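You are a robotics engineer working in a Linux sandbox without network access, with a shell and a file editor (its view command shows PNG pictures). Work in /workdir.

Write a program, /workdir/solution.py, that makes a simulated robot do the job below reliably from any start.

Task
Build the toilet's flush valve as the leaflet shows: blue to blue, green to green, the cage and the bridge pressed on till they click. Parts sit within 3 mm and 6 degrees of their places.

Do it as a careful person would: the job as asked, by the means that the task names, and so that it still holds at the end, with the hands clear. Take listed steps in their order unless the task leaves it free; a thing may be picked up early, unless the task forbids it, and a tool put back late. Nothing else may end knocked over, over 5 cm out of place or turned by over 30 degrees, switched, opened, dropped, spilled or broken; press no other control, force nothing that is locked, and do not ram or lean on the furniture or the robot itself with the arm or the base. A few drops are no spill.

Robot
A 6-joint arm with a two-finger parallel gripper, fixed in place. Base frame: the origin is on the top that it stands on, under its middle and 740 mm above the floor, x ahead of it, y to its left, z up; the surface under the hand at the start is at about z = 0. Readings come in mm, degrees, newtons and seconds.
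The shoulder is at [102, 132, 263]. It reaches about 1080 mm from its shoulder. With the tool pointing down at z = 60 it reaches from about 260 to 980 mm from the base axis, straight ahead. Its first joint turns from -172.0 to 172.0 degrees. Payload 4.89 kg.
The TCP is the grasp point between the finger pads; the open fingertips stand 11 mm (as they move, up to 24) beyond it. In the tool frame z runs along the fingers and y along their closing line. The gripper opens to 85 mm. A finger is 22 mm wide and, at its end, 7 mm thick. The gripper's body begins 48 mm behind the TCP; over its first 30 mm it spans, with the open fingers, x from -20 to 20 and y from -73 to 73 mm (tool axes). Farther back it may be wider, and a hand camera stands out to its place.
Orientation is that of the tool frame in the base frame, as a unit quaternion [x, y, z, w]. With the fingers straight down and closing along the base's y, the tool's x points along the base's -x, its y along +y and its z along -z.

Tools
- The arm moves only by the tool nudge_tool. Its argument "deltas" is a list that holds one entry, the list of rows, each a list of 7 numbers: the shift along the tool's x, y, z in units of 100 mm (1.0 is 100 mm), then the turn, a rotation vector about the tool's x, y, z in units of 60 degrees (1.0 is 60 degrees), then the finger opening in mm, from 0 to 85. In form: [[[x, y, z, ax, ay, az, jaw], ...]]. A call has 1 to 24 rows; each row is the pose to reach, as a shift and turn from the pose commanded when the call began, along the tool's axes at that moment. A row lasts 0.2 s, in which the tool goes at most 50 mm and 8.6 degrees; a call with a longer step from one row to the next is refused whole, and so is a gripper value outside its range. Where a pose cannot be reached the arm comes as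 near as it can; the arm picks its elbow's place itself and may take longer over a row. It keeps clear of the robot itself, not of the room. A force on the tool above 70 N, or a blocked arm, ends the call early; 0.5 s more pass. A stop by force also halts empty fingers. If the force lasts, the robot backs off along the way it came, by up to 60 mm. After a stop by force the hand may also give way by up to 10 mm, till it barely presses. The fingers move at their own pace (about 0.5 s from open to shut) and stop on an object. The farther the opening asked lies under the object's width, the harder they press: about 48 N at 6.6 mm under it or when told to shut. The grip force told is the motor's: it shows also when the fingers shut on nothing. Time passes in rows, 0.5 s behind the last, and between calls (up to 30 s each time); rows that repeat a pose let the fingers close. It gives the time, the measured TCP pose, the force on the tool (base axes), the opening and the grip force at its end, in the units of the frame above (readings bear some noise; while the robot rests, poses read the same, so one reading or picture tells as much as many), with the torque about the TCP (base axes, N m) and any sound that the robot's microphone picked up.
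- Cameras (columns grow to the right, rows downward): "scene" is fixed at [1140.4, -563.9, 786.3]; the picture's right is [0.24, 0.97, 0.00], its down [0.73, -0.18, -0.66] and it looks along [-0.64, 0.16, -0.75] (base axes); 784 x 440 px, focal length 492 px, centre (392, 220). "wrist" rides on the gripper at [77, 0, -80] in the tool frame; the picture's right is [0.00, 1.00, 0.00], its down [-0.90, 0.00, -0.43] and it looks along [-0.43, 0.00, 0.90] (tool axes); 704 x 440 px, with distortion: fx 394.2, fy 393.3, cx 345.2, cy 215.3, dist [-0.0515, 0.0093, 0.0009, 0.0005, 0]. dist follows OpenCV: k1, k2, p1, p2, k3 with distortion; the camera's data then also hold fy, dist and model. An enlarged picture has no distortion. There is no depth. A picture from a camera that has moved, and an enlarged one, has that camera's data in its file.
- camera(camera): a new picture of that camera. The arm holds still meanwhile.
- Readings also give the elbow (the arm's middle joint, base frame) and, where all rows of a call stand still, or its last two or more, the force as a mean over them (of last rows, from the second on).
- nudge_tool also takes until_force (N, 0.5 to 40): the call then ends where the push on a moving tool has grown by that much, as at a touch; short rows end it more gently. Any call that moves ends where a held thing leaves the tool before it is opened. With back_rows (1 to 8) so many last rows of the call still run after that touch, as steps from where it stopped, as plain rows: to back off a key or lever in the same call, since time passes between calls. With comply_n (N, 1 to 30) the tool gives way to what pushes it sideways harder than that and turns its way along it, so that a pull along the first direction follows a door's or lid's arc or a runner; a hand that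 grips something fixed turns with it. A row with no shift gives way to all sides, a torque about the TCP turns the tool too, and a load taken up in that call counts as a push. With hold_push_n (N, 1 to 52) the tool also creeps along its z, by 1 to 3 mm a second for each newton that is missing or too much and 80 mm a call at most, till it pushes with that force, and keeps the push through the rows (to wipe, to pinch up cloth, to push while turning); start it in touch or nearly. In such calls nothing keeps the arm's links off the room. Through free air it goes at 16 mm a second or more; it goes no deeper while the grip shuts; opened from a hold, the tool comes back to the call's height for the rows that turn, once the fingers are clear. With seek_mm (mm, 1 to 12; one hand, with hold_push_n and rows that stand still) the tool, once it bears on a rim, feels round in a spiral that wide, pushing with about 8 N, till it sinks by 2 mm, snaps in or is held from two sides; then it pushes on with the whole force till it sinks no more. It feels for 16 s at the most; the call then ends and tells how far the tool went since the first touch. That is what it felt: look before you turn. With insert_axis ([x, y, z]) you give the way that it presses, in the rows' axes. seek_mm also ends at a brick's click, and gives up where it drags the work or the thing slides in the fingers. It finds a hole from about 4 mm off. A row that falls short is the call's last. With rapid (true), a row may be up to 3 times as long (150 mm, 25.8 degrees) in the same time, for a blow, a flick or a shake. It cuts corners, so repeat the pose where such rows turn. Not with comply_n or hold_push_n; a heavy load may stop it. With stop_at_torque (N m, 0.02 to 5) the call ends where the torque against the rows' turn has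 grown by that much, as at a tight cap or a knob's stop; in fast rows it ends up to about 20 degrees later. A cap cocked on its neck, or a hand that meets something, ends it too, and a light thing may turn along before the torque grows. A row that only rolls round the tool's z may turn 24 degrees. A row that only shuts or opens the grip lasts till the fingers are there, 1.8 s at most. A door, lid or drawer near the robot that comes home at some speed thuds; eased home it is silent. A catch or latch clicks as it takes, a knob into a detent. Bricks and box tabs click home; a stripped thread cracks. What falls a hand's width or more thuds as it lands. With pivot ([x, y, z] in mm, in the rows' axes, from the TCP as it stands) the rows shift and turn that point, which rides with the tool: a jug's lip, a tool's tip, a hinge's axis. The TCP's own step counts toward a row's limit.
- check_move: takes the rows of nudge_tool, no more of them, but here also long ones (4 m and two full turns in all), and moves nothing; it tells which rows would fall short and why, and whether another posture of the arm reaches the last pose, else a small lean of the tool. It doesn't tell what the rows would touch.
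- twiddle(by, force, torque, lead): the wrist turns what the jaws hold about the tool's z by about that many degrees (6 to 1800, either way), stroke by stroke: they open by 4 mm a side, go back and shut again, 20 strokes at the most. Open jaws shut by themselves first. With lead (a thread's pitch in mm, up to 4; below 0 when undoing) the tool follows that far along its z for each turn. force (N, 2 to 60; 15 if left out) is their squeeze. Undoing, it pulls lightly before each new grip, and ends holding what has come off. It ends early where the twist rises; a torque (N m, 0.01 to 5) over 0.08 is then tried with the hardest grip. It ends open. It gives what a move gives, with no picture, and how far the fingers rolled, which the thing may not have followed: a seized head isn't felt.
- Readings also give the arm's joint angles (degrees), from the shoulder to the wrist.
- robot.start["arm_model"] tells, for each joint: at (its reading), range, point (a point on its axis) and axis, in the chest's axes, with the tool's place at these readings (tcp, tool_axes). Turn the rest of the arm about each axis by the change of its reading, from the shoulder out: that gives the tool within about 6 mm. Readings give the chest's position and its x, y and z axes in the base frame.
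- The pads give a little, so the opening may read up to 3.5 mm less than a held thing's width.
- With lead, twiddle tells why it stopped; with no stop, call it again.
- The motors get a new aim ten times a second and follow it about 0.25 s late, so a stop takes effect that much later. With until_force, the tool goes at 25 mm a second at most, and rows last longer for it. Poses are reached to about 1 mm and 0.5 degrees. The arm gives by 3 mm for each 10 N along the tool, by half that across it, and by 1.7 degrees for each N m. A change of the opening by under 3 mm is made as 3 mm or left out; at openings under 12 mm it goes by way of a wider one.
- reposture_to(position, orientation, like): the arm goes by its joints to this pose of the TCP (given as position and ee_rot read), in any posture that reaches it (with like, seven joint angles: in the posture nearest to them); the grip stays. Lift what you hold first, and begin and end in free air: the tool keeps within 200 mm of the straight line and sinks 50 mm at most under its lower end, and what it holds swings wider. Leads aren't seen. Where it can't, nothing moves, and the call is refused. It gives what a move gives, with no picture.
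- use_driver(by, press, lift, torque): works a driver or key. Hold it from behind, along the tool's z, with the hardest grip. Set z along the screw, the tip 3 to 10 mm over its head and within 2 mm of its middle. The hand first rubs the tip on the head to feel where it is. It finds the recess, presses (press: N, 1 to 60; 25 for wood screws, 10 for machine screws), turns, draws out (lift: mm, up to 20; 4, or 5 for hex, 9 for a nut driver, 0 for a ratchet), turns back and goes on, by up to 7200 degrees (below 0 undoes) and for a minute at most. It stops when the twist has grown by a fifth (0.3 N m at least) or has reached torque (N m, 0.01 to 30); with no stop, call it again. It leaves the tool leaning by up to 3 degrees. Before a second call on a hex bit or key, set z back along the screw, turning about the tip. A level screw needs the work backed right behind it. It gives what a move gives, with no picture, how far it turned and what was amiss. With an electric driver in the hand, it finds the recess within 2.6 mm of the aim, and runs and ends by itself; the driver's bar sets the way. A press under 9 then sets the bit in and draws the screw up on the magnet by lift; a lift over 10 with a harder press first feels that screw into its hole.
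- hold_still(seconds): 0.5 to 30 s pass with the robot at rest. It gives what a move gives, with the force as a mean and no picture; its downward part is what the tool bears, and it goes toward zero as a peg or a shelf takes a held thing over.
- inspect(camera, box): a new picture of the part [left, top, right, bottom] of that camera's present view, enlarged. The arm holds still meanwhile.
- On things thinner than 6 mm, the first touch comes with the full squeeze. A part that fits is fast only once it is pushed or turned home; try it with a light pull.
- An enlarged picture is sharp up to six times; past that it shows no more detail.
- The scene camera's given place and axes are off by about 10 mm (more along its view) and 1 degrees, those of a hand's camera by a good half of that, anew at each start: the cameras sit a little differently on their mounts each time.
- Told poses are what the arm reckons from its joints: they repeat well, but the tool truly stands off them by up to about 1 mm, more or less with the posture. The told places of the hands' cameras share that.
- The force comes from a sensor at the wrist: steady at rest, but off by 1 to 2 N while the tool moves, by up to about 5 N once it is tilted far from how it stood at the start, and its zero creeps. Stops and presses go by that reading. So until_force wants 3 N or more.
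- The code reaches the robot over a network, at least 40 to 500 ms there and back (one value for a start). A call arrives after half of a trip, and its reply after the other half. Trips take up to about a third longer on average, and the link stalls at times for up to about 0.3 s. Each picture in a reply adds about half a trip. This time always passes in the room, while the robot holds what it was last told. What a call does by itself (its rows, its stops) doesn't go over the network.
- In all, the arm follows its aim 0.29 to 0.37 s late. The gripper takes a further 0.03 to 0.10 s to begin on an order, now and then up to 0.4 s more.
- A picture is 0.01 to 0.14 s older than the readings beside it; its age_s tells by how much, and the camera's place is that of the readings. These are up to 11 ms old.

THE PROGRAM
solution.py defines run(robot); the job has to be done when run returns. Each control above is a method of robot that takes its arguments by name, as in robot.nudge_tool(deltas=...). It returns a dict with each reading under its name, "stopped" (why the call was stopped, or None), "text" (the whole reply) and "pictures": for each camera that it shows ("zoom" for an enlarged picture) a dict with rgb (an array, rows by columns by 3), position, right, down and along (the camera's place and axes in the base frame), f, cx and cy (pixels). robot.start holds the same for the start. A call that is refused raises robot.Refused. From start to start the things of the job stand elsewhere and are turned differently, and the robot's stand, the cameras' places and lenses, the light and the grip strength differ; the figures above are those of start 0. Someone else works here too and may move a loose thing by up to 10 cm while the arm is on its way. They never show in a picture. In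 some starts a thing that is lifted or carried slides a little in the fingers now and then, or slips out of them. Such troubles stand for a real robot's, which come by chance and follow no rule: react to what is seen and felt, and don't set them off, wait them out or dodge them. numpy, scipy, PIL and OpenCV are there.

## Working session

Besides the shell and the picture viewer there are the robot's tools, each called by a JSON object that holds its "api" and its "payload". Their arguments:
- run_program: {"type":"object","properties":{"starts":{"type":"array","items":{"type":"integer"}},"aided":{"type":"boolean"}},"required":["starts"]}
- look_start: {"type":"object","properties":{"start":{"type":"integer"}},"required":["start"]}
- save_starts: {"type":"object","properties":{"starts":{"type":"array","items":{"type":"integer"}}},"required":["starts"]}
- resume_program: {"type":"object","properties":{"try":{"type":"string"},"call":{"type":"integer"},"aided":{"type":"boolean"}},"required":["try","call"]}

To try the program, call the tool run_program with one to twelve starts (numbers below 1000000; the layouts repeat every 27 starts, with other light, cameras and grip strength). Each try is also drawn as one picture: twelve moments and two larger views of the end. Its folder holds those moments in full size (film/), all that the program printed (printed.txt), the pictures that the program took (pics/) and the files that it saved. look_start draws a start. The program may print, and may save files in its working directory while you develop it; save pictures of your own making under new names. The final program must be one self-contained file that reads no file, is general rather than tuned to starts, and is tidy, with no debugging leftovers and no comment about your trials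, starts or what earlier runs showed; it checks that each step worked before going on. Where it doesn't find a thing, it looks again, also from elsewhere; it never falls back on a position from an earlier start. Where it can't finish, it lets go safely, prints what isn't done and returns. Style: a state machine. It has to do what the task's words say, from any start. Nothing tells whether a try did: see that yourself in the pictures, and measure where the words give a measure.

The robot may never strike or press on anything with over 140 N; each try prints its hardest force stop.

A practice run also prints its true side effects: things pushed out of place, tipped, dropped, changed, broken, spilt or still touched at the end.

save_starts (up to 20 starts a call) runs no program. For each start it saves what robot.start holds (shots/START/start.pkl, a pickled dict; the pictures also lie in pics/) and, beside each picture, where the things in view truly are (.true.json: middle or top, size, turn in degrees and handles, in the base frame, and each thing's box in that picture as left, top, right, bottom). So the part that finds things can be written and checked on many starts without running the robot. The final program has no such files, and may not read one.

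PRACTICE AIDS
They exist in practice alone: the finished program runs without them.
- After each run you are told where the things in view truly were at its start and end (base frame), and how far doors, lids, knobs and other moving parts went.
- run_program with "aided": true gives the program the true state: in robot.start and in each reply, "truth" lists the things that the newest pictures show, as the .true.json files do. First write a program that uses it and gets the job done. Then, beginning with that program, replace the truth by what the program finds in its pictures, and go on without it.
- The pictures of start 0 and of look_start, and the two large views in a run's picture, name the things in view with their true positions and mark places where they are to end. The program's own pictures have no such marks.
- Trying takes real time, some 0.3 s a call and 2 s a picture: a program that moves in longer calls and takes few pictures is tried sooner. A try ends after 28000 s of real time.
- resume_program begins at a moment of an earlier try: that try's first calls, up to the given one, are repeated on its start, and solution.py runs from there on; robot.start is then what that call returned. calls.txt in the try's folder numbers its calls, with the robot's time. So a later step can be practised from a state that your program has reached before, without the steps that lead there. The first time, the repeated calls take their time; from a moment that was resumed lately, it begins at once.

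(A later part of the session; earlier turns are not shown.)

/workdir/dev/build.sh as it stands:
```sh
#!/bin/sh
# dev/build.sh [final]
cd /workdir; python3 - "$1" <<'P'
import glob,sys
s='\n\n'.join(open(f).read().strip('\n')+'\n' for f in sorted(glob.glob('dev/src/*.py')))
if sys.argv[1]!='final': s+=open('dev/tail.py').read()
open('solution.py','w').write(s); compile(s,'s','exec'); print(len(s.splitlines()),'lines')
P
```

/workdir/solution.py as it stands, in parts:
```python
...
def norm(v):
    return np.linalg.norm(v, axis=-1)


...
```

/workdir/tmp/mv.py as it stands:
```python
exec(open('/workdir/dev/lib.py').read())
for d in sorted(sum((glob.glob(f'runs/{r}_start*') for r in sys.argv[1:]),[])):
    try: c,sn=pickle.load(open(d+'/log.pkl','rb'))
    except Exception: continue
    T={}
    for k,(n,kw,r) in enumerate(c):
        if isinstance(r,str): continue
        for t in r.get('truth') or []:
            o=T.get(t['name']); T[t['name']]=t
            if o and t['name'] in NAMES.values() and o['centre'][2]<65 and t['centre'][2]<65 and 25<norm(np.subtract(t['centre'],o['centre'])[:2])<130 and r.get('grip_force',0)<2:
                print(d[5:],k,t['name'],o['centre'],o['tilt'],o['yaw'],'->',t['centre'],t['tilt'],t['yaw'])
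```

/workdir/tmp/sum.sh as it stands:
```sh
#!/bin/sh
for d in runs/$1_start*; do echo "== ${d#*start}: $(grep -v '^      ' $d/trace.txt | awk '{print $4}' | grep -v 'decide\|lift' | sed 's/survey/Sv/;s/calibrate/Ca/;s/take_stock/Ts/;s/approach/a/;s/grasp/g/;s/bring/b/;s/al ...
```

{"api": "run_program", "payload": {"starts": [1013,1014,1015,1016,1017,1018,1019,1020,1021,1022,1023,1024], "aided": true}}

```text
start 1013: the program ran to its end; ended at 450 s after 154 calls; force stops 0; side effects: none; picture: runs/031_start1013/film.png
truly, at the start (base frame, mm): flush valve base middle [241.0, -554.0, 63.0], turned 37.0 degrees; valve seal middle [303.0, -253.0, 9.0], turned -7.0 degrees; overflow tube middle [379.0, -266.0, 43.0], turned -90.0 degrees; blue float middle [247.0, -775.0, 18.0], turned 96.0 degrees; green float middle [330.0, -741.0, 18.0], turned -89.0 degrees; large flush button middle [307.0, -846.0, 26.0], turned -89.0 degrees; small flush button middle [264.0, -720.0, 22.0], turned -114.0 degrees; valve cage middle [332.0, -373.0, 33.0], turned 102.0 degrees; button bridge middle [180.0, -845.0, 32.0], turned 167.0 degrees; valve body tray middle [309.0, -311.0, 9.0], turned -90.0 degrees; flush valve leaflet middle [576.0, -452.0, 133.0], turned -93.0 degrees
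truly, at the end (base frame, mm): flush valve base middle [241.0, -554.0, 63.0], turned 37.0 degrees; valve seal middle [242.0, -554.0, 35.0], turned 71.0 degrees; overflow tube middle [242.0, -554.0, 64.0], turned -135.0 degrees; blue float middle [195.0, -589.0, 54.0], turned 109.0 degrees; green float middle [288.0, -519.0, 80.0], turned -95.0 degrees; large flush button middle [225.0, -566.0, 134.0], turned -91.0 degrees; small flush button middle [257.0, -543.0, 134.0], turned -112.0 degrees; valve cage middle [241.0, -554.0, 61.0], turned -77.0 degrees; button bridge middle [241.0, -554.0, 122.0], turned 37.0 degrees; valve body tray middle [309.0, -311.0, 9.0], turned -90.0 degrees; valve top tray middle [311.0, -786.0, 11.0], turned -89.0 degrees; flush valve leaflet middle [576.0, -452.0, 133.0], turned -93.0 degrees
The valve is built.

start 1014: the program ran to its end; ended at 655 s after 188 calls; force stops 0; side effects: none; picture: runs/031_start1014/film.png
truly, at the start (base frame, mm): flush valve base middle [234.0, -552.0, 63.0], turned 122.0 degrees; valve seal middle [201.0, -359.0, 9.0], turned -90.0 degrees; overflow tube middle [211.0, -275.0, 42.0], turned -104.0 degrees; blue float middle [275.0, -729.0, 18.0], turned 129.0 degrees; green float middle [198.0, -780.0, 18.0], turned 65.0 degrees; large flush button middle [255.0, -854.0, 26.0], turned -88.0 degrees; small flush button middle [211.0, -730.0, 22.0], turned -28.0 degrees; valve cage middle [280.0, -353.0, 33.0], turned 133.0 degrees; button bridge middle [312.0, -903.0, 32.0], turned 89.0 degrees; flush valve leaflet middle [524.0, -537.0, 133.0], turned -93.0 degrees; thread tape reel middle [412.0, 7.0, 23.0], turned -90.0 degrees; valve body tray middle [251.0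, -315.0, 9.0], turned -90.0 degrees; thread tape reel middle [410.0, 10.0, 8.0], turned -90.0 degrees
truly, at the end (base frame, mm): flush valve base middle [234.0, -552.0, 63.0], turned 122.0 degrees; blue float middle [264.0, -602.0, 54.0], turned 165.0 degrees; green float middle [203.0, -504.0, 80.0], turned 104.0 degrees; large flush button middle [244.0, -570.0, 134.0], turned -84.0 degrees; small flush button middle [223.0, -536.0, 134.0], turned -134.0 degrees; valve cage middle [234.0, -552.0, 61.0], turned 14.0 degrees; button bridge middle [234.0, -552.0, 122.0], turned 122.0 degrees; valve body tray middle [252.0, -315.0, 9.0], turned -90.0 degrees; flush valve leaflet middle [524.0, -537.0, 133.0], turned -93.0 degrees; valve top tray middle [259.0, -794.0, 11.0], turned -88.0 degrees
The valve is built.

start 1015: the program ran to its end; ended at 637 s after 174 calls; force stops 0; side effects: none; picture: runs/031_start1015/film.png
truly, at the start (base frame, mm): flush valve base middle [235.0, -500.0, 63.0], turned -90.0 degrees; valve seal middle [217.0, -265.0, 9.0], turned 81.0 degrees; overflow tube middle [295.0, -198.0, 42.0], turned 145.0 degrees; blue float middle [200.0, -775.0, 18.0], turned -90.0 degrees; green float middle [209.0, -722.0, 18.0], turned 179.0 degrees; large flush button middle [294.0, -675.0, 22.0], turned 121.0 degrees; small flush button middle [305.0, -759.0, 22.0], turned -124.0 degrees; valve cage middle [355.0, -333.0, 33.0], turned -179.0 degrees; button bridge middle [96.0, -616.0, 19.0], turned -90.0 degrees
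truly, at the end (base frame, mm): flush valve base middle [235.0, -500.0, 63.0], turned -90.0 degrees; valve seal middle [236.0, -500.0, 35.0], turned 134.0 degrees; overflow tube middle [235.0, -499.0, 64.0], turned 112.0 degrees; blue float middle [236.0, -441.0, 54.0], turned -111.0 degrees; green float middle [235.0, -557.0, 80.0], turned 116.0 degrees; large flush button middle [236.0, -480.0, 134.0], turned 123.0 degrees; small flush button middle [236.0, -520.0, 134.0], turned -123.0 degrees; valve cage middle [235.0, -500.0, 61.0], turned 0.0 degrees; button bridge middle [235.0, -500.0, 122.0], turned -90.0 degrees; valve top tray middle [275.0, -735.0, 11.0], turned -90.0 degrees; flush valve leaflet middle [533.0, -481.0, 133.0], turned -90.0 degrees; valve body tray middle [275.0, -265.0, 9.0], turned -90.0 degrees
The valve is built.

start 1016: the program ran to its end; ended at 536 s after 164 calls; force stops 0; side effects: none; picture: runs/031_start1016/film.png
truly, at the start (base frame, mm): flush valve base middle [264.0, -535.0, 63.0], turned 17.0 degrees; valve seal middle [271.0, -273.0, 9.0], turned 107.0 degrees; overflow tube middle [395.0, -270.0, 43.0], turned -90.0 degrees; blue float middle [250.0, -825.0, 18.0], turned -90.0 degrees; green float middle [250.0, -745.0, 18.0], turned -90.0 degrees; large flush button middle [310.0, -760.0, 22.0], turned 89.0 degrees; small flush button middle [356.0, -783.0, 22.0], turned -89.0 degrees; valve cage middle [346.0, -380.0, 33.0], turned -63.0 degrees; button bridge middle [376.0, -693.0, 29.0], turned 19.0 degrees; valve body tray middle [325.0, -315.0, 9.0], turned -90.0 degrees; flush valve leaflet middle [580.0, -659.0, 133.0], turned -89.0 degrees
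truly, at the end (base frame, mm): flush valve base middle [264.0, -535.0, 63.0], turned 17.0 degrees; valve seal middle [264.0, -536.0, 35.0], turned 117.0 degrees; overflow tube middle [264.0, -536.0, 64.0], turned -119.0 degrees; blue float middle [209.0, -553.0, 54.0], turned -137.0 degrees; green float middle [319.0, -519.0, 80.0], turned -48.0 degrees; large flush button middle [246.0, -541.0, 134.0], turned 83.0 degrees; small flush button middle [284.0, -530.0, 134.0], turned -81.0 degrees; valve cage middle [264.0, -535.0, 61.0], turned 121.0 degrees; button bridge middle [264.0, -535.0, 122.0], turned 17.0 degrees; valve body tray middle [325.0, -315.0, 9.0], turned -90.0 degrees; flush valve leaflet middle [580.0, -659.0, 133.0], turned -89.0 degrees; valve top tray middle [325.0, -785.0, 11.0], turned -90.0 degrees
The valve is built.

start 1017: the program ran to its end; ended at 544 s after 166 calls; force stops 0; side effects: none; picture: runs/031_start1017/film.png
truly, at the start (base frame, mm): flush valve base middle [236.0, -545.0, 63.0], turned -92.0 degrees; valve seal middle [278.0, -267.0, 9.0], turned 88.0 degrees; overflow tube middle [387.0, -266.0, 42.0], turned -63.0 degrees; blue float middle [250.0, -825.0, 18.0], turned -90.0 degrees; green float middle [250.0, -745.0, 18.0], turned -90.0 degrees; large flush button middle [392.0, -847.0, 22.0], turned 80.0 degrees; small flush button middle [292.0, -717.0, 22.0], turned 178.0 degrees; valve cage middle [277.0, -197.0, 32.0], turned 170.0 degrees; button bridge middle [414.0, -641.0, 28.0], turned 80.0 degrees
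truly, at the end (base frame, mm): flush valve base middle [236.0, -545.0, 63.0], turned -92.0 degrees; valve seal middle [236.0, -545.0, 35.0], turned 89.0 degrees; overflow tube middle [236.0, -545.0, 64.0], turned -84.0 degrees; blue float middle [238.0, -487.0, 54.0], turned -72.0 degrees; green float middle [235.0, -603.0, 80.0], turned -67.0 degrees; large flush button middle [237.0, -524.0, 134.0], turned 71.0 degrees; small flush button middle [236.0, -564.0, 134.0], turned -177.0 degrees; valve cage middle [236.0, -545.0, 61.0], turned -37.0 degrees; button bridge middle [236.0, -545.0, 122.0], turned -92.0 degrees; valve top tray middle [325.0, -785.0, 11.0], turned -90.0 degrees; flush valve leaflet middle [575.0, -564.0, 133.0], turned -90.0 degrees; valve body tray middle [308.0, -263.0, 9.0], turned -98.0 degrees
The valve is built.

start 1018: the program ran to its end; ended at 532 s after 170 calls; force stops 0; side effects: none; picture: runs/031_start1018/film.png
truly, at the start (base frame, mm): flush valve base middle [302.0, -537.0, 63.0], turned 148.0 degrees; valve seal middle [248.0, -335.0, 9.0], turned 19.0 degrees; overflow tube middle [320.0, -246.0, 43.0], turned -99.0 degrees; blue float middle [325.0, -724.0, 18.0], turned 20.0 degrees; green float middle [247.0, -756.0, 18.0], turned 13.0 degrees; large flush button middle [297.0, -835.0, 26.0], turned -95.0 degrees; small flush button middle [351.0, -838.0, 22.0], turned -144.0 degrees; valve cage middle [239.0, -243.0, 33.0], turned 22.0 degrees; button bridge middle [349.0, -939.0, 18.0], turned 177.0 degrees; valve body tray middle [244.0, -280.0, 9.0], turned -99.0 degrees; valve top tray middle [307.0, -776.0, 11.0], turned -95.0 degrees
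truly, at the end (base frame, mm): flush valve base middle [302.0, -537.0, 63.0], turned 148.0 degrees; valve seal middle [302.0, -537.0, 35.0], turned -5.0 degrees; overflow tube middle [302.0, -537.0, 64.0], turned -139.0 degrees; blue float middle [352.0, -568.0, 54.0], turned -1.0 degrees; green float middle [253.0, -507.0, 80.0], turned 13.0 degrees; large flush button middle [319.0, -548.0, 134.0], turned -89.0 degrees; small flush button middle [285.0, -526.0, 134.0], turned -128.0 degrees; valve cage middle [302.0, -537.0, 61.0], turned -146.0 degrees; button bridge middle [302.0, -537.0, 122.0], turned 148.0 degrees; flush valve leaflet middle [578.0, -536.0, 133.0], turned -89.0 degrees; valve body tray middle [244.0, -280.0, 9.0], turned -99.0 degrees; valve top tray middle [307.0, -776.0, 11.0], turned -95.0 degrees
The valve is built.

start 1019: the program ran to its end; ended at 480 s after 158 calls; force stops 0; side effects: none; picture: runs/031_start1019/film.png
truly, at the start (base frame, mm): flush valve base middle [249.0, -551.0, 63.0], turned -113.0 degrees; valve seal middle [225.0, -360.0, 9.0], turned -90.0 degrees; overflow tube middle [268.0, -256.0, 42.0], turned -118.0 degrees; blue float middle [200.0, -825.0, 18.0], turned -90.0 degrees; green float middle [200.0, -745.0, 18.0], turned -90.0 degrees; large flush button middle [256.0, -741.0, 22.0], turned -86.0 degrees; small flush button middle [304.0, -826.0, 22.0], turned -9.0 degrees; valve cage middle [335.0, -365.0, 47.0], turned -90.0 degrees; button bridge middle [251.0, -932.0, 18.0], turned -179.0 degrees
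truly, at the end (base frame, mm): flush valve base middle [249.0, -551.0, 63.0], turned -113.0 degrees; valve seal middle [249.0, -551.0, 35.0], turned -45.0 degrees; blue float middle [271.0, -498.0, 54.0], turned -88.0 degrees; green float middle [226.0, -605.0, 80.0], turned -20.0 degrees; large flush button middle [256.0, -532.0, 134.0], turned -79.0 degrees; small flush button middle [241.0, -569.0, 134.0], turned 43.0 degrees; valve cage middle [249.0, -551.0, 61.0], turned -111.0 degrees; button bridge middle [249.0, -551.0, 122.0], turned -113.0 degrees; flush valve leaflet middle [522.0, -604.0, 133.0], turned -89.0 degrees; valve top tray middle [275.0, -785.0, 11.0], turned -90.0 degrees; valve body tray middle [276.0, -314.0, 9.0], turned -90.0 degrees
The valve is built.

start 1020: the program ran to its end; ended at 628 s after 179 calls; force stops 0; side effects: none; picture: runs/031_start1020/film.png
truly, at the start (base frame, mm): flush valve base middle [261.0, -556.0, 63.0], turned -167.0 degrees; valve seal middle [297.0, -327.0, 9.0], turned -96.0 degrees; overflow tube middle [247.0, -252.0, 42.0], turned 150.0 degrees; blue float middle [250.0, -825.0, 18.0], turned -90.0 degrees; green float middle [380.0, -769.0, 18.0], turned 52.0 degrees; large flush button middle [308.0, -720.0, 22.0], turned -65.0 degrees; small flush button middle [352.0, -851.0, 22.0], turned -63.0 degrees; valve cage middle [372.0, -373.0, 33.0], turned 17.0 degrees; button bridge middle [259.0, -638.0, 24.0], turned 2.0 degrees; valve top tray middle [325.0, -785.0, 11.0], turned -90.0 degrees; valve body tray middle [311.0, -330.0, 9.0], turned -97.0 degrees
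truly, at the end (base frame, mm): flush valve base middle [261.0, -556.0, 63.0], turned -167.0 degrees; valve seal middle [261.0, -556.0, 35.0], turned -47.0 degrees; overflow tube middle [261.0, -556.0, 64.0], turned 132.0 degrees; blue float middle [318.0, -543.0, 54.0], turned -101.0 degrees; green float middle [205.0, -568.0, 80.0], turned 21.0 degrees; large flush button middle [280.0, -551.0, 134.0], turned -71.0 degrees; small flush button middle [242.0, -560.0, 134.0], turned -65.0 degrees; valve cage middle [261.0, -556.0, 61.0], turned 149.0 degrees; button bridge middle [261.0, -556.0, 122.0], turned -167.0 degrees; valve top tray middle [325.0, -785.0, 11.0], turned -90.0 degrees; valve body tray middle [311.0, -330.0, 9.0], turned -97.0 degrees; flush valve leaflet middle [587.0, -529.0, 133.0], turned -90.0 degrees
The valve is built.

start 1021: the program ran to its end; ended at 497 s after 164 calls; force stops 0; side effects: none; picture: runs/031_start1021/film.png
truly, at the start (base frame, mm): flush valve base middle [217.0, -492.0, 63.0], turned -81.0 degrees; valve seal middle [225.0, -310.0, 9.0], turned -90.0 degrees; overflow tube middle [289.0, -199.0, 42.0], turned 82.0 degrees; blue float middle [209.0, -758.0, 18.0], turned 75.0 degrees; green float middle [200.0, -695.0, 18.0], turned -90.0 degrees; large flush button middle [270.0, -676.0, 22.0], turned -172.0 degrees; small flush button middle [271.0, -750.0, 26.0], turned -90.0 degrees; valve cage middle [335.0, -315.0, 47.0], turned -90.0 degrees; button bridge middle [437.0, -791.0, 28.0], turned -171.0 degrees; valve top tray middle [275.0, -735.0, 11.0], turned -90.0 degrees
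truly, at the end (base frame, mm): flush valve base middle [217.0, -492.0, 63.0], turned -81.0 degrees; valve seal middle [217.0, -492.0, 35.0], turned -103.0 degrees; overflow tube middle [217.0, -493.0, 64.0], turned 56.0 degrees; blue float middle [208.0, -436.0, 54.0], turned -151.0 degrees; green float middle [227.0, -550.0, 80.0], turned -67.0 degrees; large flush button middle [214.0, -473.0, 134.0], turned 177.0 degrees; small flush button middle [220.0, -513.0, 134.0], turned -73.0 degrees; valve cage middle [217.0, -492.0, 61.0], turned -118.0 degrees; button bridge middle [217.0, -492.0, 122.0], turned -81.0 degrees; valve top tray middle [276.0, -735.0, 11.0], turned -90.0 degrees; flush valve leaflet middle [526.0, -514.0, 133.0], turned -90.0 degrees; valve body tray middle [276.0, -265.0, 9.0], turned -89.0 degrees
The valve is built.

start 1022: the program ran to its end; ended at 465 s after 158 calls; force stops 0; side effects: none; picture: runs/031_start1022/film.png
truly, at the start (base frame, mm): flush valve base middle [692.0, 110.0, 63.0], turned -172.0 degrees; valve seal middle [913.0, 104.0, 9.0], turned 177.0 degrees; overflow tube middle [993.0, 24.0, 42.0], turned -73.0 degrees; blue float middle [402.0, 68.0, 18.0], turned 76.0 degrees; green float middle [505.0, 100.0, 18.0], turned -180.0 degrees; large flush button middle [535.0, -5.0, 22.0], turned 157.0 degrees; small flush button middle [482.0, -9.0, 22.0], turned -32.0 degrees; valve cage middle [903.0, -5.0, 47.0], turned 177.0 degrees; button bridge middle [604.0, -64.0, 29.0], turned -173.0 degrees; valve top tray middle [465.0, 25.0, 11.0], turned 180.0 degrees; flush valve leaflet middle [700.0, -226.0, 133.0], turned -180.0 degrees
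truly, at the end (base frame, mm): flush valve base middle [692.0, 110.0, 63.0], turned -172.0 degrees; overflow tube middle [692.0, 110.0, 64.0], turned -70.0 degrees; blue float middle [749.0, 118.0, 54.0], turned 70.0 degrees; green float middle [635.0, 102.0, 80.0], turned 166.0 degrees; large flush button middle [711.0, 112.0, 134.0], turned 174.0 degrees; small flush button middle [671.0, 106.0, 134.0], turned -21.0 degrees; valve cage middle [692.0, 110.0, 61.0], turned -172.0 degrees; button bridge middle [692.0, 110.0, 122.0], turned -172.0 degrees; valve top tray middle [465.0, 25.0, 11.0], turned 180.0 degrees; flush valve leaflet middle [700.0, -226.0, 133.0], turned -180.0 degrees; valve body tray middle [956.0, 52.0, 9.0], turned 177.0 degrees
The valve is built.

start 1023: the program ran to its end; ended at 497 s after 161 calls; force stops 0; side effects: none; picture: runs/031_start1023/film.png
truly, at the start (base frame, mm): flush valve base middle [262.0, -492.0, 63.0], turned -150.0 degrees; valve seal middle [204.0, -304.0, 9.0], turned -93.0 degrees; overflow tube middle [270.0, -243.0, 42.0], turned -16.0 degrees; blue float middle [200.0, -775.0, 18.0], turned -90.0 degrees; green float middle [200.0, -695.0, 18.0], turned -90.0 degrees; large flush button middle [314.0, -803.0, 18.0], turned -50.0 degrees; small flush button middle [243.0, -720.0, 22.0], turned 103.0 degrees; valve cage middle [314.0, -315.0, 47.0], turned -93.0 degrees; button bridge middle [360.0, -804.0, 31.0], turned -74.0 degrees; flush valve leaflet middle [522.0, -516.0, 133.0], turned -91.0 degrees; valve body tray middle [257.0, -262.0, 9.0], turned -93.0 degrees
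truly, at the end (base frame, mm): flush valve base middle [262.0, -492.0, 63.0], turned -150.0 degrees; blue float middle [312.0, -463.0, 54.0], turned -106.0 degrees; green float middle [212.0, -520.0, 80.0], turned -59.0 degrees; large flush button middle [280.0, -482.0, 134.0], turned 40.0 degrees; small flush button middle [244.0, -502.0, 134.0], turned 63.0 degrees; valve cage middle [262.0, -492.0, 61.0], turned -112.0 degrees; button bridge middle [262.0, -492.0, 122.0], turned -150.0 degrees; flush valve leaflet middle [522.0, -516.0, 133.0], turned -91.0 degrees; valve top tray middle [275.0, -735.0, 11.0], turned -90.0 degrees; valve body tray middle [257.0, -261.0, 9.0], turned -93.0 degrees
The valve is built.

start 1024: the program ran to its end; ended at 578 s after 172 calls; force stops 0; side effects: none; picture: runs/031_start1024/film.png
truly, at the start (base frame, mm): flush valve base middle [195.0, -554.0, 63.0], turned 165.0 degrees; valve seal middle [196.0, -331.0, 9.0], turned 7.0 degrees; overflow tube middle [298.0, -282.0, 42.0], turned -150.0 degrees; blue float middle [214.0, -853.0, 18.0], turned 119.0 degrees; green float middle [255.0, -747.0, 18.0], turned -19.0 degrees; large flush button middle [315.0, -799.0, 17.0], turned 89.0 degrees; small flush button middle [203.0, -762.0, 22.0], turned 31.0 degrees; valve cage middle [295.0, -347.0, 32.0], turned 130.0 degrees; button bridge middle [360.0, -785.0, 30.0], turned -90.0 degrees
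truly, at the end (base frame, mm): flush valve base middle [195.0, -554.0, 63.0], turned 165.0 degrees; valve seal middle [194.0, -555.0, 35.0], turned 43.0 degrees; overflow tube middle [195.0, -554.0, 64.0], turned -102.0 degrees; blue float middle [251.0, -569.0, 54.0], turned 58.0 degrees; green float middle [139.0, -540.0, 80.0], turned -18.0 degrees; large flush button middle [214.0, -559.0, 134.0], turned -72.0 degrees; small flush button middle [176.0, -549.0, 134.0], turned -15.0 degrees; valve cage middle [195.0, -554.0, 61.0], turned -3.0 degrees; button bridge middle [195.0, -554.0, 122.0], turned 165.0 degrees; valve top tray middle [275.0, -785.0, 11.0], turned -90.0 degrees; valve body tray middle [275.0, -315.0, 9.0], turned -90.0 degrees; flush valve leaflet middle [532.0, -554.0, 133.0], turned -89.0 degrees
The valve is built.
```

```bash
cd /workdir; sh tmp/sum.sh 031 | cut -c1-260; python3 tmp/mv.py 031 2>&1 | tail -8
```

```text
== 1013: Sv Ca Ts + + + + + + + + finish 
== 1014: Sv Ca Ts a g hop + + + + + + + a g recover a a g b l i r + finish 
== 1015: Sv Ca Ts + + + + + a g recover a a g b l i r + + + finish 
== 1016: Sv Ca Ts + + + + + + a g b l l i stuck b l l i stuck r c | a g b l l i r c p c | finish 
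== 1017: Sv Ca Ts + + + + + + a g b l l i r c p c | a g b l l i stuck b l l i stuck r c | finish 
== 1018: Sv Ca Ts + + + + + + a g b l l i stuck b l l i r c p c | a g b l l i stuck b l l i r c | finish 
== 1019: Sv Ca Ts a g hop + + + + + + + + finish 
== 1020: Sv Sv Ca Ts + + a g b l i r + + + a g b l i r + + + finish 
== 1021: Sv Ca Ts a g hop + + + + + + + a g b l l i stuck b l l i r c | finish 
== 1022: Sv Ca Ts a g hop + + + + + + + + finish 
== 1023: Sv Ca Ts a g hop + + + + + + + + finish 
== 1024: Sv Ca Ts + + + + + + a g b l i r a g b l i r c p c | + finish 
031_start1014 149 small flush button [211.0, -730.0, 22.0] 0 -28.0 -> [194.0, -793.0, 22.0] 180 7.0
031_start1015 104 button bridge [96.0, -616.0, 19.0] 90 -90.0 -> [65.0, -522.0, 19.0] 90 -87.0
```

```bash
cd /workdir && sh dev/build.sh final && cp solution.py keep/final_c.py && awk 'length>120{print FNR}' solution.py; grep -n "open(\|pickle\|truth\|print(" solution.py; cat > tmp/judge.py <<'E'
# judge.py: paste-free check of a reply saved as text is not possible; check ends from a dict instead
import numpy as np
def judge(base,yaw,**p):
    x=np.array([np.cos(np.radians(yaw)),np.sin(np.radians(yaw))]); W=dict(seal=(0,35),tube=(0,64),cage=(0,61),bf=(-58,54),gf=(58,80),bridge=(0,122),bb=(-20,134),gb=(20,134))
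    return max(round(float(np.linalg.norm(np.r_[np.array(v[:2])-base-W[k][0]*x,v[2]-W[k][1]])),1) for k,v in p.items())
E
```

```text
2008 lines
1602:                print(f"The step {state.__name__} broke off: {error}")
1608:        print("Not done: " + "; ".join(undone) if undone else "The valve is built.")
```

{"api": "run_program", "payload": {"starts": [1025,1026,1027,1028,1029,1030,1031,1032,1033,1034,1035,1036]}}

```text
start 1025: the program ran to its end; ended at 627 s after 188 calls; force stops 0; side effects: none; picture: runs/032_start1025/film.png
truly, at the start (base frame, mm): flush valve base middle [271.0, -536.0, 63.0], turned 161.0 degrees; valve seal middle [249.0, -295.0, 9.0], turned -166.0 degrees; overflow tube middle [334.0, -264.0, 42.0], turned 178.0 degrees; blue float middle [357.0, -810.0, 18.0], turned -5.0 degrees; green float middle [250.0, -745.0, 18.0], turned -90.0 degrees; large flush button middle [301.0, -762.0, 22.0], turned 55.0 degrees; small flush button middle [364.0, -735.0, 22.0], turned 169.0 degrees; valve cage middle [307.0, -388.0, 33.0], turned -114.0 degrees; button bridge middle [342.0, -924.0, 18.0], turned 2.0 degrees; valve body tray middle [320.0, -321.0, 9.0], turned -92.0 degrees; thread tape reel middle [462.0, 7.0, 23.0], turned -90.0 degrees; flush valve leaflet middle [583.0, -549.0, 133.0], turned -89.0 degrees; thread tape reel middle [460.0, 10.0, 8.0], turned -90.0 degrees
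truly, at the end (base frame, mm): flush valve base middle [271.0, -536.0, 63.0], turned 161.0 degrees; valve seal middle [271.0, -536.0, 35.0], turned -162.0 degrees; overflow tube middle [271.0, -536.0, 64.0], turned 159.0 degrees; blue float middle [326.0, -554.0, 54.0], turned 26.0 degrees; green float middle [217.0, -518.0, 80.0], turned -114.0 degrees; large flush button middle [290.0, -542.0, 134.0], turned 58.0 degrees; small flush button middle [253.0, -529.0, 134.0], turned 167.0 degrees; valve cage middle [271.0, -536.0, 61.0], turned 157.0 degrees; button bridge middle [271.0, -536.0, 122.0], turned 161.0 degrees; valve body tray middle [320.0, -321.0, 9.0], turned -92.0 degrees; flush valve leaflet middle [583.0, -549.0, 133.0], turned -89.0 degrees; valve top tray middle [325.0, -785.0, 11.0], turned -90.0 degrees
The valve is built.

start 1026: the program ran to its end; ended at 582 s after 178 calls; force stops 0; side effects: none; picture: runs/032_start1026/film.png
truly, at the start (base frame, mm): flush valve base middle [568.0, -444.0, 63.0], turned 63.0 degrees; valve seal middle [708.0, -674.0, 9.0], turned 161.0 degrees; overflow tube middle [774.0, -631.0, 42.0], turned -66.0 degrees; blue float middle [431.0, -305.0, 18.0], turned -111.0 degrees; green float middle [375.0, -379.0, 18.0], turned 108.0 degrees; large flush button middle [277.0, -287.0, 22.0], turned -95.0 degrees; small flush button middle [293.0, -363.0, 22.0], turned 70.0 degrees; valve cage middle [601.0, -651.0, 47.0], turned 135.0 degrees; button bridge middle [321.0, -143.0, 29.0], turned -44.0 degrees; valve top tray middle [346.0, -311.0, 11.0], turned 135.0 degrees; flush valve leaflet middle [392.0, -715.0, 133.0], turned 133.0 degrees; pillowcase middle [-148.0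, -660.0, 140.0], its own corners [[-410.0, -602.0, 141.0], [-109.0, -899.0, 140.0], [97.0, -720.0, 140.0], [-204.0, -424.0, 140.0]], 100% lying open; tap grease tub middle [7.0, -191.0, 20.0], turned 115.0 degrees; ironing board middle [-121.0, -686.0, -301.0], turned -45.0 degrees
truly, at the end (base frame, mm): flush valve base middle [566.0, -444.0, 63.0], turned 62.0 degrees; valve seal middle [565.0, -444.0, 35.0], turned 142.0 degrees; overflow tube middle [566.0, -444.0, 64.0], turned 20.0 degrees; blue float middle [538.0, -495.0, 54.0], turned -112.0 degrees; green float middle [593.0, -393.0, 80.0], turned -168.0 degrees; large flush button middle [556.0, -462.0, 134.0], turned -71.0 degrees; small flush button middle [575.0, -426.0, 134.0], turned 91.0 degrees; valve cage middle [566.0, -444.0, 61.0], turned 145.0 degrees; button bridge middle [566.0, -444.0, 122.0], turned 62.0 degrees; valve body tray middle [679.0, -643.0, 9.0], turned 135.0 degrees; valve top tray middle [346.0, -311.0, 11.0], turned 135.0 degrees; flush valve leaflet middle [392.0, -715.0, 133.0], turned 133.0 degrees
The valve is built.

start 1027: the program ran to its end; ended at 546 s after 181 calls; force stops 0; side effects: none; picture: runs/032_start1027/film.png
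truly, at the start (base frame, mm): flush valve base middle [145.0, -541.0, 63.0], turned -91.0 degrees; valve seal middle [171.0, -359.0, 9.0], turned -90.0 degrees; overflow tube middle [222.0, -257.0, 42.0], turned -151.0 degrees; blue float middle [150.0, -825.0, 18.0], turned -90.0 degrees; green float middle [201.0, -737.0, 18.0], turned -133.0 degrees; large flush button middle [220.0, -845.0, 26.0], turned -90.0 degrees; small flush button middle [297.0, -834.0, 22.0], turned -8.0 degrees; valve cage middle [296.0, -333.0, 33.0], turned 37.0 degrees; button bridge middle [296.0, -697.0, 31.0], turned -100.0 degrees; valve body tray middle [221.0, -314.0, 9.0], turned -90.0 degrees
truly, at the end (base frame, mm): flush valve base middle [145.0, -541.0, 63.0], turned -91.0 degrees; valve seal middle [145.0, -541.0, 35.0], turned -80.0 degrees; overflow tube middle [145.0, -540.0, 64.0], turned -165.0 degrees; blue float middle [146.0, -483.0, 54.0], turned 3.0 degrees; green float middle [144.0, -599.0, 80.0], turned -118.0 degrees; large flush button middle [145.0, -521.0, 134.0], turned -101.0 degrees; small flush button middle [145.0, -561.0, 134.0], turned -18.0 degrees; valve cage middle [145.0, -541.0, 61.0], turned 19.0 degrees; button bridge middle [145.0, -541.0, 122.0], turned -91.0 degrees; valve top tray middle [225.0, -785.0, 11.0], turned -90.0 degrees; valve body tray middle [220.0, -314.0, 9.0], turned -90.0 degrees; flush valve leaflet middle [477.0, -485.0, 133.0], turned -90.0 degrees
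The valve is built.

start 1028: the program ran to its end; ended at 458 s after 153 calls; force stops 0; side effects: none; picture: runs/032_start1028/film.png
truly, at the start (base frame, mm): flush valve base middle [258.0, -501.0, 63.0], turned -132.0 degrees; valve seal middle [262.0, -236.0, 9.0], turned -107.0 degrees; overflow tube middle [366.0, -201.0, 43.0], turned -107.0 degrees; blue float middle [332.0, -706.0, 18.0], turned -98.0 degrees; green float middle [269.0, -706.0, 18.0], turned -45.0 degrees; large flush button middle [261.0, -793.0, 22.0], turned -55.0 degrees; small flush button middle [381.0, -677.0, 22.0], turned 3.0 degrees; valve cage middle [330.0, -271.0, 33.0], turned 123.0 degrees; button bridge middle [450.0, -827.0, 32.0], turned 84.0 degrees
truly, at the end (base frame, mm): flush valve base middle [336.0, -494.0, 63.0], turned -112.0 degrees; blue float middle [357.0, -441.0, 54.0], turned -110.0 degrees; green float middle [314.0, -548.0, 80.0], turned -70.0 degrees; large flush button middle [343.0, -476.0, 134.0], turned -42.0 degrees; small flush button middle [329.0, -514.0, 134.0], turned -4.0 degrees; valve cage middle [336.0, -494.0, 61.0], turned 120.0 degrees; button bridge middle [336.0, -494.0, 122.0], turned -112.0 degrees; flush valve leaflet middle [570.0, -500.0, 133.0], turned -90.0 degrees; valve top tray middle [325.0, -735.0, 11.0], turned -90.0 degrees; valve body tray middle [286.0, -225.0, 9.0], turned -107.0 degrees
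The valve is built.

start 1029: the program ran to its end; ended at 476 s after 157 calls; force stops 0; side effects: none; picture: runs/032_start1029/film.png
truly, at the start (base frame, mm): flush valve base middle [265.0, -543.0, 63.0], turned -75.0 degrees; valve seal middle [271.0, -305.0, 9.0], turned -15.0 degrees; overflow tube middle [354.0, -271.0, 42.0], turned 15.0 degrees; blue float middle [313.0, -757.0, 18.0], turned 28.0 degrees; green float middle [250.0, -745.0, 18.0], turned -90.0 degrees; large flush button middle [368.0, -845.0, 22.0], turned 5.0 degrees; small flush button middle [381.0, -773.0, 22.0], turned -58.0 degrees; valve cage middle [373.0, -334.0, 47.0], turned -81.0 degrees; button bridge middle [261.0, -934.0, 18.0], turned -8.0 degrees; valve body tray middle [306.0, -293.0, 9.0], turned -81.0 degrees; flush valve leaflet middle [570.0, -550.0, 133.0], turned -90.0 degrees
truly, at the end (base frame, mm): flush valve base middle [265.0, -544.0, 63.0], turned -75.0 degrees; valve seal middle [266.0, -544.0, 35.0], turned -80.0 degrees; overflow tube middle [266.0, -543.0, 64.0], turned 0.0 degrees; blue float middle [251.0, -487.0, 54.0], turned 44.0 degrees; green float middle [281.0, -599.0, 80.0], turned -95.0 degrees; large flush button middle [260.0, -524.0, 134.0], turned -4.0 degrees; small flush button middle [271.0, -563.0, 134.0], turned -29.0 degrees; valve cage middle [265.0, -544.0, 61.0], turned -102.0 degrees; button bridge middle [265.0, -544.0, 122.0], turned -75.0 degrees; flush valve leaflet middle [570.0, -550.0, 133.0], turned -90.0 degrees; valve top tray middle [325.0, -785.0, 11.0], turned -90.0 degrees; valve body tray middle [306.0, -293.0, 9.0], turned -81.0 degrees
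The valve is built.

start 1030: the program ran to its end; ended at 557 s after 186 calls; force stops 0; side effects: none; picture: runs/032_start1030/film.png
truly, at the start (base frame, mm): flush valve base middle [532.0, -438.0, 63.0], turned -122.0 degrees; valve seal middle [736.0, -682.0, 9.0], turned 54.0 degrees; overflow tube middle [760.0, -612.0, 42.0], turned -41.0 degrees; blue float middle [371.0, -230.0, 18.0], turned 135.0 degrees; green float middle [407.0, -317.0, 18.0], turned 72.0 degrees; large flush button middle [245.0, -321.0, 22.0], turned 60.0 degrees; small flush button middle [341.0, -339.0, 22.0], turned -110.0 degrees; valve cage middle [640.0, -614.0, 33.0], turned 8.0 degrees; button bridge middle [323.0, -432.0, 31.0], turned -42.0 degrees; valve top tray middle [347.0, -311.0, 11.0], turned 135.0 degrees
truly, at the end (base frame, mm): flush valve base middle [532.0, -438.0, 63.0], turned -122.0 degrees; valve seal middle [532.0, -437.0, 35.0], turned 115.0 degrees; overflow tube middle [532.0, -438.0, 64.0], turned 6.0 degrees; blue float middle [562.0, -388.0, 54.0], turned 97.0 degrees; green float middle [502.0, -487.0, 80.0], turned 83.0 degrees; large flush button middle [542.0, -421.0, 134.0], turned 92.0 degrees; small flush button middle [521.0, -455.0, 134.0], turned -106.0 degrees; valve cage middle [532.0, -438.0, 61.0], turned -145.0 degrees; button bridge middle [532.0, -438.0, 122.0], turned -122.0 degrees; flush valve leaflet middle [340.0, -650.0, 133.0], turned 135.0 degrees; valve top tray middle [347.0, -311.0, 11.0], turned 135.0 degrees; valve body tray middle [680.0, -644.0, 9.0], turned 135.0 degrees
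The valve is built.

start 1031: the program ran to its end; ended at 551 s after 175 calls; force stops 0; side effects: none; picture: runs/032_start1031/film.png
truly, at the start (base frame, mm): flush valve base middle [330.0, -560.0, 63.0], turned 15.0 degrees; valve seal middle [269.0, -382.0, 9.0], turned -86.0 degrees; overflow tube middle [282.0, -298.0, 42.0], turned 158.0 degrees; blue float middle [248.0, -832.0, 18.0], turned -88.0 degrees; green float middle [246.0, -752.0, 18.0], turned -88.0 degrees; large flush button middle [303.0, -754.0, 22.0], turned -91.0 degrees; small flush button middle [340.0, -724.0, 22.0], turned -88.0 degrees; valve cage middle [373.0, -334.0, 33.0], turned 15.0 degrees; button bridge middle [405.0, -870.0, 31.0], turned -104.0 degrees; flush valve leaflet middle [570.0, -550.0, 133.0], turned -90.0 degrees; valve body tray middle [316.0, -333.0, 9.0], turned -86.0 degrees; valve top tray middle [322.0, -790.0, 11.0], turned -89.0 degrees
truly, at the end (base frame, mm): flush valve base middle [330.0, -560.0, 63.0], turned 15.0 degrees; valve seal middle [329.0, -560.0, 35.0], turned -84.0 degrees; overflow tube middle [329.0, -560.0, 64.0], turned 172.0 degrees; blue float middle [274.0, -575.0, 54.0], turned -130.0 degrees; green float middle [386.0, -545.0, 80.0], turned -71.0 degrees; large flush button middle [311.0, -565.0, 134.0], turned -85.0 degrees; small flush button middle [349.0, -555.0, 134.0], turned -81.0 degrees; valve cage middle [330.0, -560.0, 61.0], turned -124.0 degrees; button bridge middle [330.0, -560.0, 122.0], turned 15.0 degrees; flush valve leaflet middle [570.0, -550.0, 133.0], turned -90.0 degrees; valve body tray middle [316.0, -334.0, 9.0], turned -86.0 degrees; valve top tray middle [322.0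, -790.0, 11.0], turned -89.0 degrees
The valve is built.

start 1032: the program ran to its end; ended at 638 s after 182 calls; force stops 0; side effects: none; picture: runs/032_start1032/film.png
truly, at the start (base frame, mm): flush valve base middle [261.0, -555.0, 63.0], turned -94.0 degrees; valve seal middle [246.0, -328.0, 9.0], turned 137.0 degrees; overflow tube middle [398.0, -360.0, 42.0], turned 39.0 degrees; blue float middle [250.0, -825.0, 18.0], turned -90.0 degrees; green float middle [250.0, -745.0, 18.0], turned -90.0 degrees; large flush button middle [355.0, -839.0, 22.0], turned -18.0 degrees; small flush button middle [325.0, -738.0, 22.0], turned -150.0 degrees; valve cage middle [252.0, -247.0, 33.0], turned 24.0 degrees; button bridge middle [320.0, -943.0, 19.0], turned 3.0 degrees; valve body tray middle [325.0, -315.0, 9.0], turned -90.0 degrees; valve top tray middle [325.0, -785.0, 11.0], turned -90.0 degrees
truly, at the end (base frame, mm): flush valve base middle [261.0, -555.0, 63.0], turned -94.0 degrees; valve seal middle [261.0, -555.0, 35.0], turned 71.0 degrees; overflow tube middle [261.0, -555.0, 64.0], turned 13.0 degrees; blue float middle [264.0, -497.0, 54.0], turned -114.0 degrees; green float middle [257.0, -613.0, 80.0], turned -161.0 degrees; large flush button middle [262.0, -535.0, 134.0], turned -26.0 degrees; small flush button middle [260.0, -574.0, 134.0], turned -139.0 degrees; valve cage middle [261.0, -555.0, 61.0], turned 27.0 degrees; button bridge middle [261.0, -555.0, 122.0], turned -93.0 degrees; valve top tray middle [325.0, -785.0, 11.0], turned -90.0 degrees; flush valve leaflet middle [584.0, -561.0, 133.0], turned -90.0 degrees; valve body tray middle [325.0, -315.0, 9.0], turned -90.0 degrees
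The valve is built.

start 1033: the program ran to its end; ended at 674 s after 208 calls; force stops 0; side effects: none; picture: runs/032_start1033/film.png
truly, at the start (base frame, mm): flush valve base middle [280.0, -524.0, 63.0], turned 4.0 degrees; valve seal middle [254.0, -373.0, 9.0], turned -86.0 degrees; overflow tube middle [314.0, -257.0, 42.0], turned -57.0 degrees; blue float middle [257.0, -800.0, 18.0], turned 127.0 degrees; green float middle [322.0, -740.0, 18.0], turned -20.0 degrees; large flush button middle [315.0, -837.0, 26.0], turned -91.0 degrees; small flush button middle [390.0, -790.0, 22.0], turned -172.0 degrees; valve cage middle [364.0, -370.0, 47.0], turned -86.0 degrees; button bridge middle [493.0, -821.0, 27.0], turned -160.0 degrees; thread tape reel middle [462.0, 7.0, 23.0], turned -90.0 degrees; thread tape reel middle [460.0, 10.0, 8.0], turned -90.0 degrees; valve body tray middle [300.0, -325.0, 9.0], turned -86.0 degrees; flush valve leaflet middle [572.0, -534.0, 133.0], turned -90.0 degrees
truly, at the end (base frame, mm): flush valve base middle [280.0, -524.0, 63.0], turned 4.0 degrees; valve seal middle [280.0, -524.0, 35.0], turned -178.0 degrees; overflow tube middle [280.0, -525.0, 64.0], turned -34.0 degrees; blue float middle [222.0, -528.0, 54.0], turned 130.0 degrees; green float middle [338.0, -520.0, 80.0], turned -64.0 degrees; large flush button middle [260.0, -526.0, 134.0], turned -96.0 degrees; small flush button middle [299.0, -522.0, 134.0], turned 170.0 degrees; valve cage middle [280.0, -524.0, 61.0], turned -101.0 degrees; button bridge middle [280.0, -524.0, 122.0], turned 4.0 degrees; flush valve leaflet middle [572.0, -534.0, 133.0], turned -90.0 degrees; valve body tray middle [300.0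, -325.0, 9.0], turned -85.0 degrees; valve top tray middle [322.0, -777.0, 11.0], turned -91.0 degrees
The valve is built.

start 1034: the program ran to its end; ended at 458 s after 159 calls; force stops 0; side effects: none; picture: runs/032_start1034/film.png
truly, at the start (base frame, mm): flush valve base middle [699.0, 87.0, 63.0], turned -175.0 degrees; valve seal middle [931.0, 86.0, 9.0], turned -175.0 degrees; overflow tube middle [974.0, -10.0, 42.0], turned -166.0 degrees; blue float middle [425.0, 100.0, 18.0], turned -180.0 degrees; green float middle [505.0, 100.0, 18.0], turned -180.0 degrees; large flush button middle [530.0, 47.0, 22.0], turned 97.0 degrees; small flush button middle [500.0, 7.0, 22.0], turned 7.0 degrees; valve cage middle [885.0, -35.0, 47.0], turned 180.0 degrees; button bridge middle [530.0, -73.0, 31.0], turned 3.0 degrees; flush valve leaflet middle [697.0, -236.0, 133.0], turned -180.0 degrees; valve top tray middle [465.0, 25.0, 11.0], turned -180.0 degrees
truly, at the end (base frame, mm): flush valve base middle [699.0, 87.0, 63.0], turned -175.0 degrees; valve seal middle [698.0, 87.0, 35.0], turned -152.0 degrees; overflow tube middle [699.0, 87.0, 64.0], turned -156.0 degrees; blue float middle [757.0, 91.0, 54.0], turned 165.0 degrees; green float middle [641.0, 83.0, 80.0], turned -107.0 degrees; large flush button middle [719.0, 89.0, 134.0], turned 113.0 degrees; small flush button middle [679.0, 85.0, 134.0], turned 22.0 degrees; valve cage middle [699.0, 87.0, 61.0], turned -162.0 degrees; button bridge middle [699.0, 87.0, 122.0], turned -175.0 degrees; valve top tray middle [465.0, 25.0, 11.0], turned -180.0 degrees; flush valve leaflet middle [697.0, -236.0, 133.0], turned -180.0 degrees; valve body tray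 middle [935.0, 25.0, 9.0], turned -180.0 degrees
The valve is built.

start 1035: the program ran to its end; ended at 476 s after 150 calls; force stops 0; side effects: none; picture: runs/032_start1035/film.png
truly, at the start (base frame, mm): flush valve base middle [335.0, -546.0, 63.0], turned 147.0 degrees; valve seal middle [256.0, -306.0, 9.0], turned -61.0 degrees; overflow tube middle [350.0, -267.0, 42.0], turned -142.0 degrees; blue float middle [361.0, -782.0, 18.0], turned -179.0 degrees; green float middle [389.0, -855.0, 18.0], turned 138.0 degrees; large flush button middle [247.0, -749.0, 22.0], turned -15.0 degrees; small flush button middle [271.0, -802.0, 22.0], turned -108.0 degrees; valve cage middle [363.0, -368.0, 33.0], turned -38.0 degrees; button bridge middle [319.0, -698.0, 22.0], turned 0.0 degrees
truly, at the end (base frame, mm): flush valve base middle [335.0, -546.0, 63.0], turned 147.0 degrees; valve seal middle [335.0, -546.0, 35.0], turned -33.0 degrees; overflow tube middle [335.0, -546.0, 64.0], turned -156.0 degrees; blue float middle [384.0, -577.0, 54.0], turned 133.0 degrees; green float middle [286.0, -515.0, 80.0], turned 143.0 degrees; large flush button middle [351.0, -557.0, 134.0], turned -11.0 degrees; small flush button middle [318.0, -535.0, 134.0], turned -101.0 degrees; valve cage middle [335.0, -546.0, 61.0], turned 46.0 degrees; button bridge middle [335.0, -546.0, 122.0], turned 148.0 degrees; flush valve leaflet middle [578.0, -436.0, 133.0], turned -91.0 degrees; valve body tray middle [325.0, -315.0, 9.0], turned -90.0 degrees; valve top tray middle [325.0, -785.0, 11.0], turned -90.0 degrees
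The valve is built.

start 1036: the program ran to its end; ended at 554 s after 186 calls; force stops 0; side effects: none; picture: runs/032_start1036/film.png
truly, at the start (base frame, mm): flush valve base middle [228.0, -453.0, 63.0], turned 14.0 degrees; valve seal middle [213.0, -220.0, 9.0], turned -8.0 degrees; overflow tube middle [333.0, -195.0, 43.0], turned -101.0 degrees; blue float middle [200.0, -725.0, 18.0], turned -90.0 degrees; green float middle [202.0, -668.0, 18.0], turned 14.0 degrees; large flush button middle [326.0, -654.0, 22.0], turned -96.0 degrees; small flush button middle [341.0, -698.0, 22.0], turned 22.0 degrees; valve cage middle [316.0, -267.0, 33.0], turned 84.0 degrees; button bridge middle [405.0, -773.0, 32.0], turned 155.0 degrees
truly, at the end (base frame, mm): flush valve base middle [228.0, -453.0, 63.0], turned 14.0 degrees; valve seal middle [229.0, -453.0, 35.0], turned 1.0 degrees; overflow tube middle [229.0, -453.0, 64.0], turned -132.0 degrees; blue float middle [172.0, -467.0, 54.0], turned -109.0 degrees; green float middle [284.0, -439.0, 80.0], turned 31.0 degrees; large flush button middle [210.0, -458.0, 134.0], turned 160.0 degrees; small flush button middle [248.0, -448.0, 134.0], turned 5.0 degrees; valve cage middle [228.0, -453.0, 61.0], turned -100.0 degrees; button bridge middle [228.0, -453.0, 122.0], turned 14.0 degrees; flush valve leaflet middle [527.0, -358.0, 133.0], turned -90.0 degrees; valve body tray middle [256.0, -226.0, 9.0], turned -101.0 degrees; valve top tray middle [275.0, -685.0, 11.0], turned -90.0 degrees
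The valve is built.
```

```bash
cd /workdir; python3 - <<'E'
exec(open('tmp/judge.py').read())
K='seal tube bf gf bb gb cage bridge'.split(); Zs=dict(seal=35,tube=64,cage=61,bf=54,gf=80,bridge=122,bb=134,gb=134)
D={1025:((271,-536),161,[(271,-536),(271,-536),(326,-554),(217,-518),(290,-542),(253,-529),(271,-536),(271,-536)]),
1026:((566,-444),62,[(565,-444),(566,-444),(538,-495),(593,-393),(556,-462),(575,-426),(566,-444),(566,-444)]),
1027:((145,-541),-91,[(145,-541),(145,-540),(146,-483),(144,-599),(145,-521),(145,-561),(145,-541),(145,-541)]),
1028:((336,-494),-112,[None,None,(357,-441),(314,-548),(343,-476),(329,-514),(336,-494),(336,-494)]),
1029:((265,-544),-75,[(266,-544),(266,-543),(251,-487),(281,-599),(260,-524),(271,-563),(265,-544),(265,-544)]),
1030:((532,-438),-122,[(532,-437),(532,-438),(562,-388),(502,-487),(542,-421),(521,-455),(532,-438),(532,-438)]),
1031:((330,-560),15,[(329,-560),(329,-560),(274,-575),(386,-545),(311,-565),(349,-555),(330,-560),(330,-560)]),
1032:((261,-555),-94,[(261,-555),(261,-555),(264,-497),(257,-613),(262,-535),(260,-574),(261,-555),(261,-555)]),
1033:((280,-524),4,[(280,-524),(280,-525),(222,-528),(338,-520),(260,-526),(299,-522),(280,-524),(280,-524)]),
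1034:((699,87),-175,[(698,87),(699,87),(757,91),(641,83),(719,89),(679,85),(699,87),(699,87)]),
1035:((335,-546),147,[(335,-546),(335,-546),(384,-577),(286,-515),(351,-557),(318,-535),(335,-546),(335,-546)]),
1036:((228,-453),14,[(229,-453),(229,-453),(172,-467),(284,-439),(210,-458),(248,-448),(228,-453),(228,-453)])}
print({s:judge(np.array(b),y,**{k:(*p,Zs[k]) for k,p in zip(K,P) if p}) for s,(b,y,P) in D.items()})
E
cat runs/032_*/printed.txt | sort | uniq -c
```

```text
{1025: 1.2, 1026: 1.0, 1027: 1.0, 1028: 1.5, 1029: 1.4, 1030: 1.1, 1031: 1.0, 1032: 1.1, 1033: 1.1, 1034: 1.1, 1035: 0.8, 1036: 1.4}
     12 The valve is built.
```

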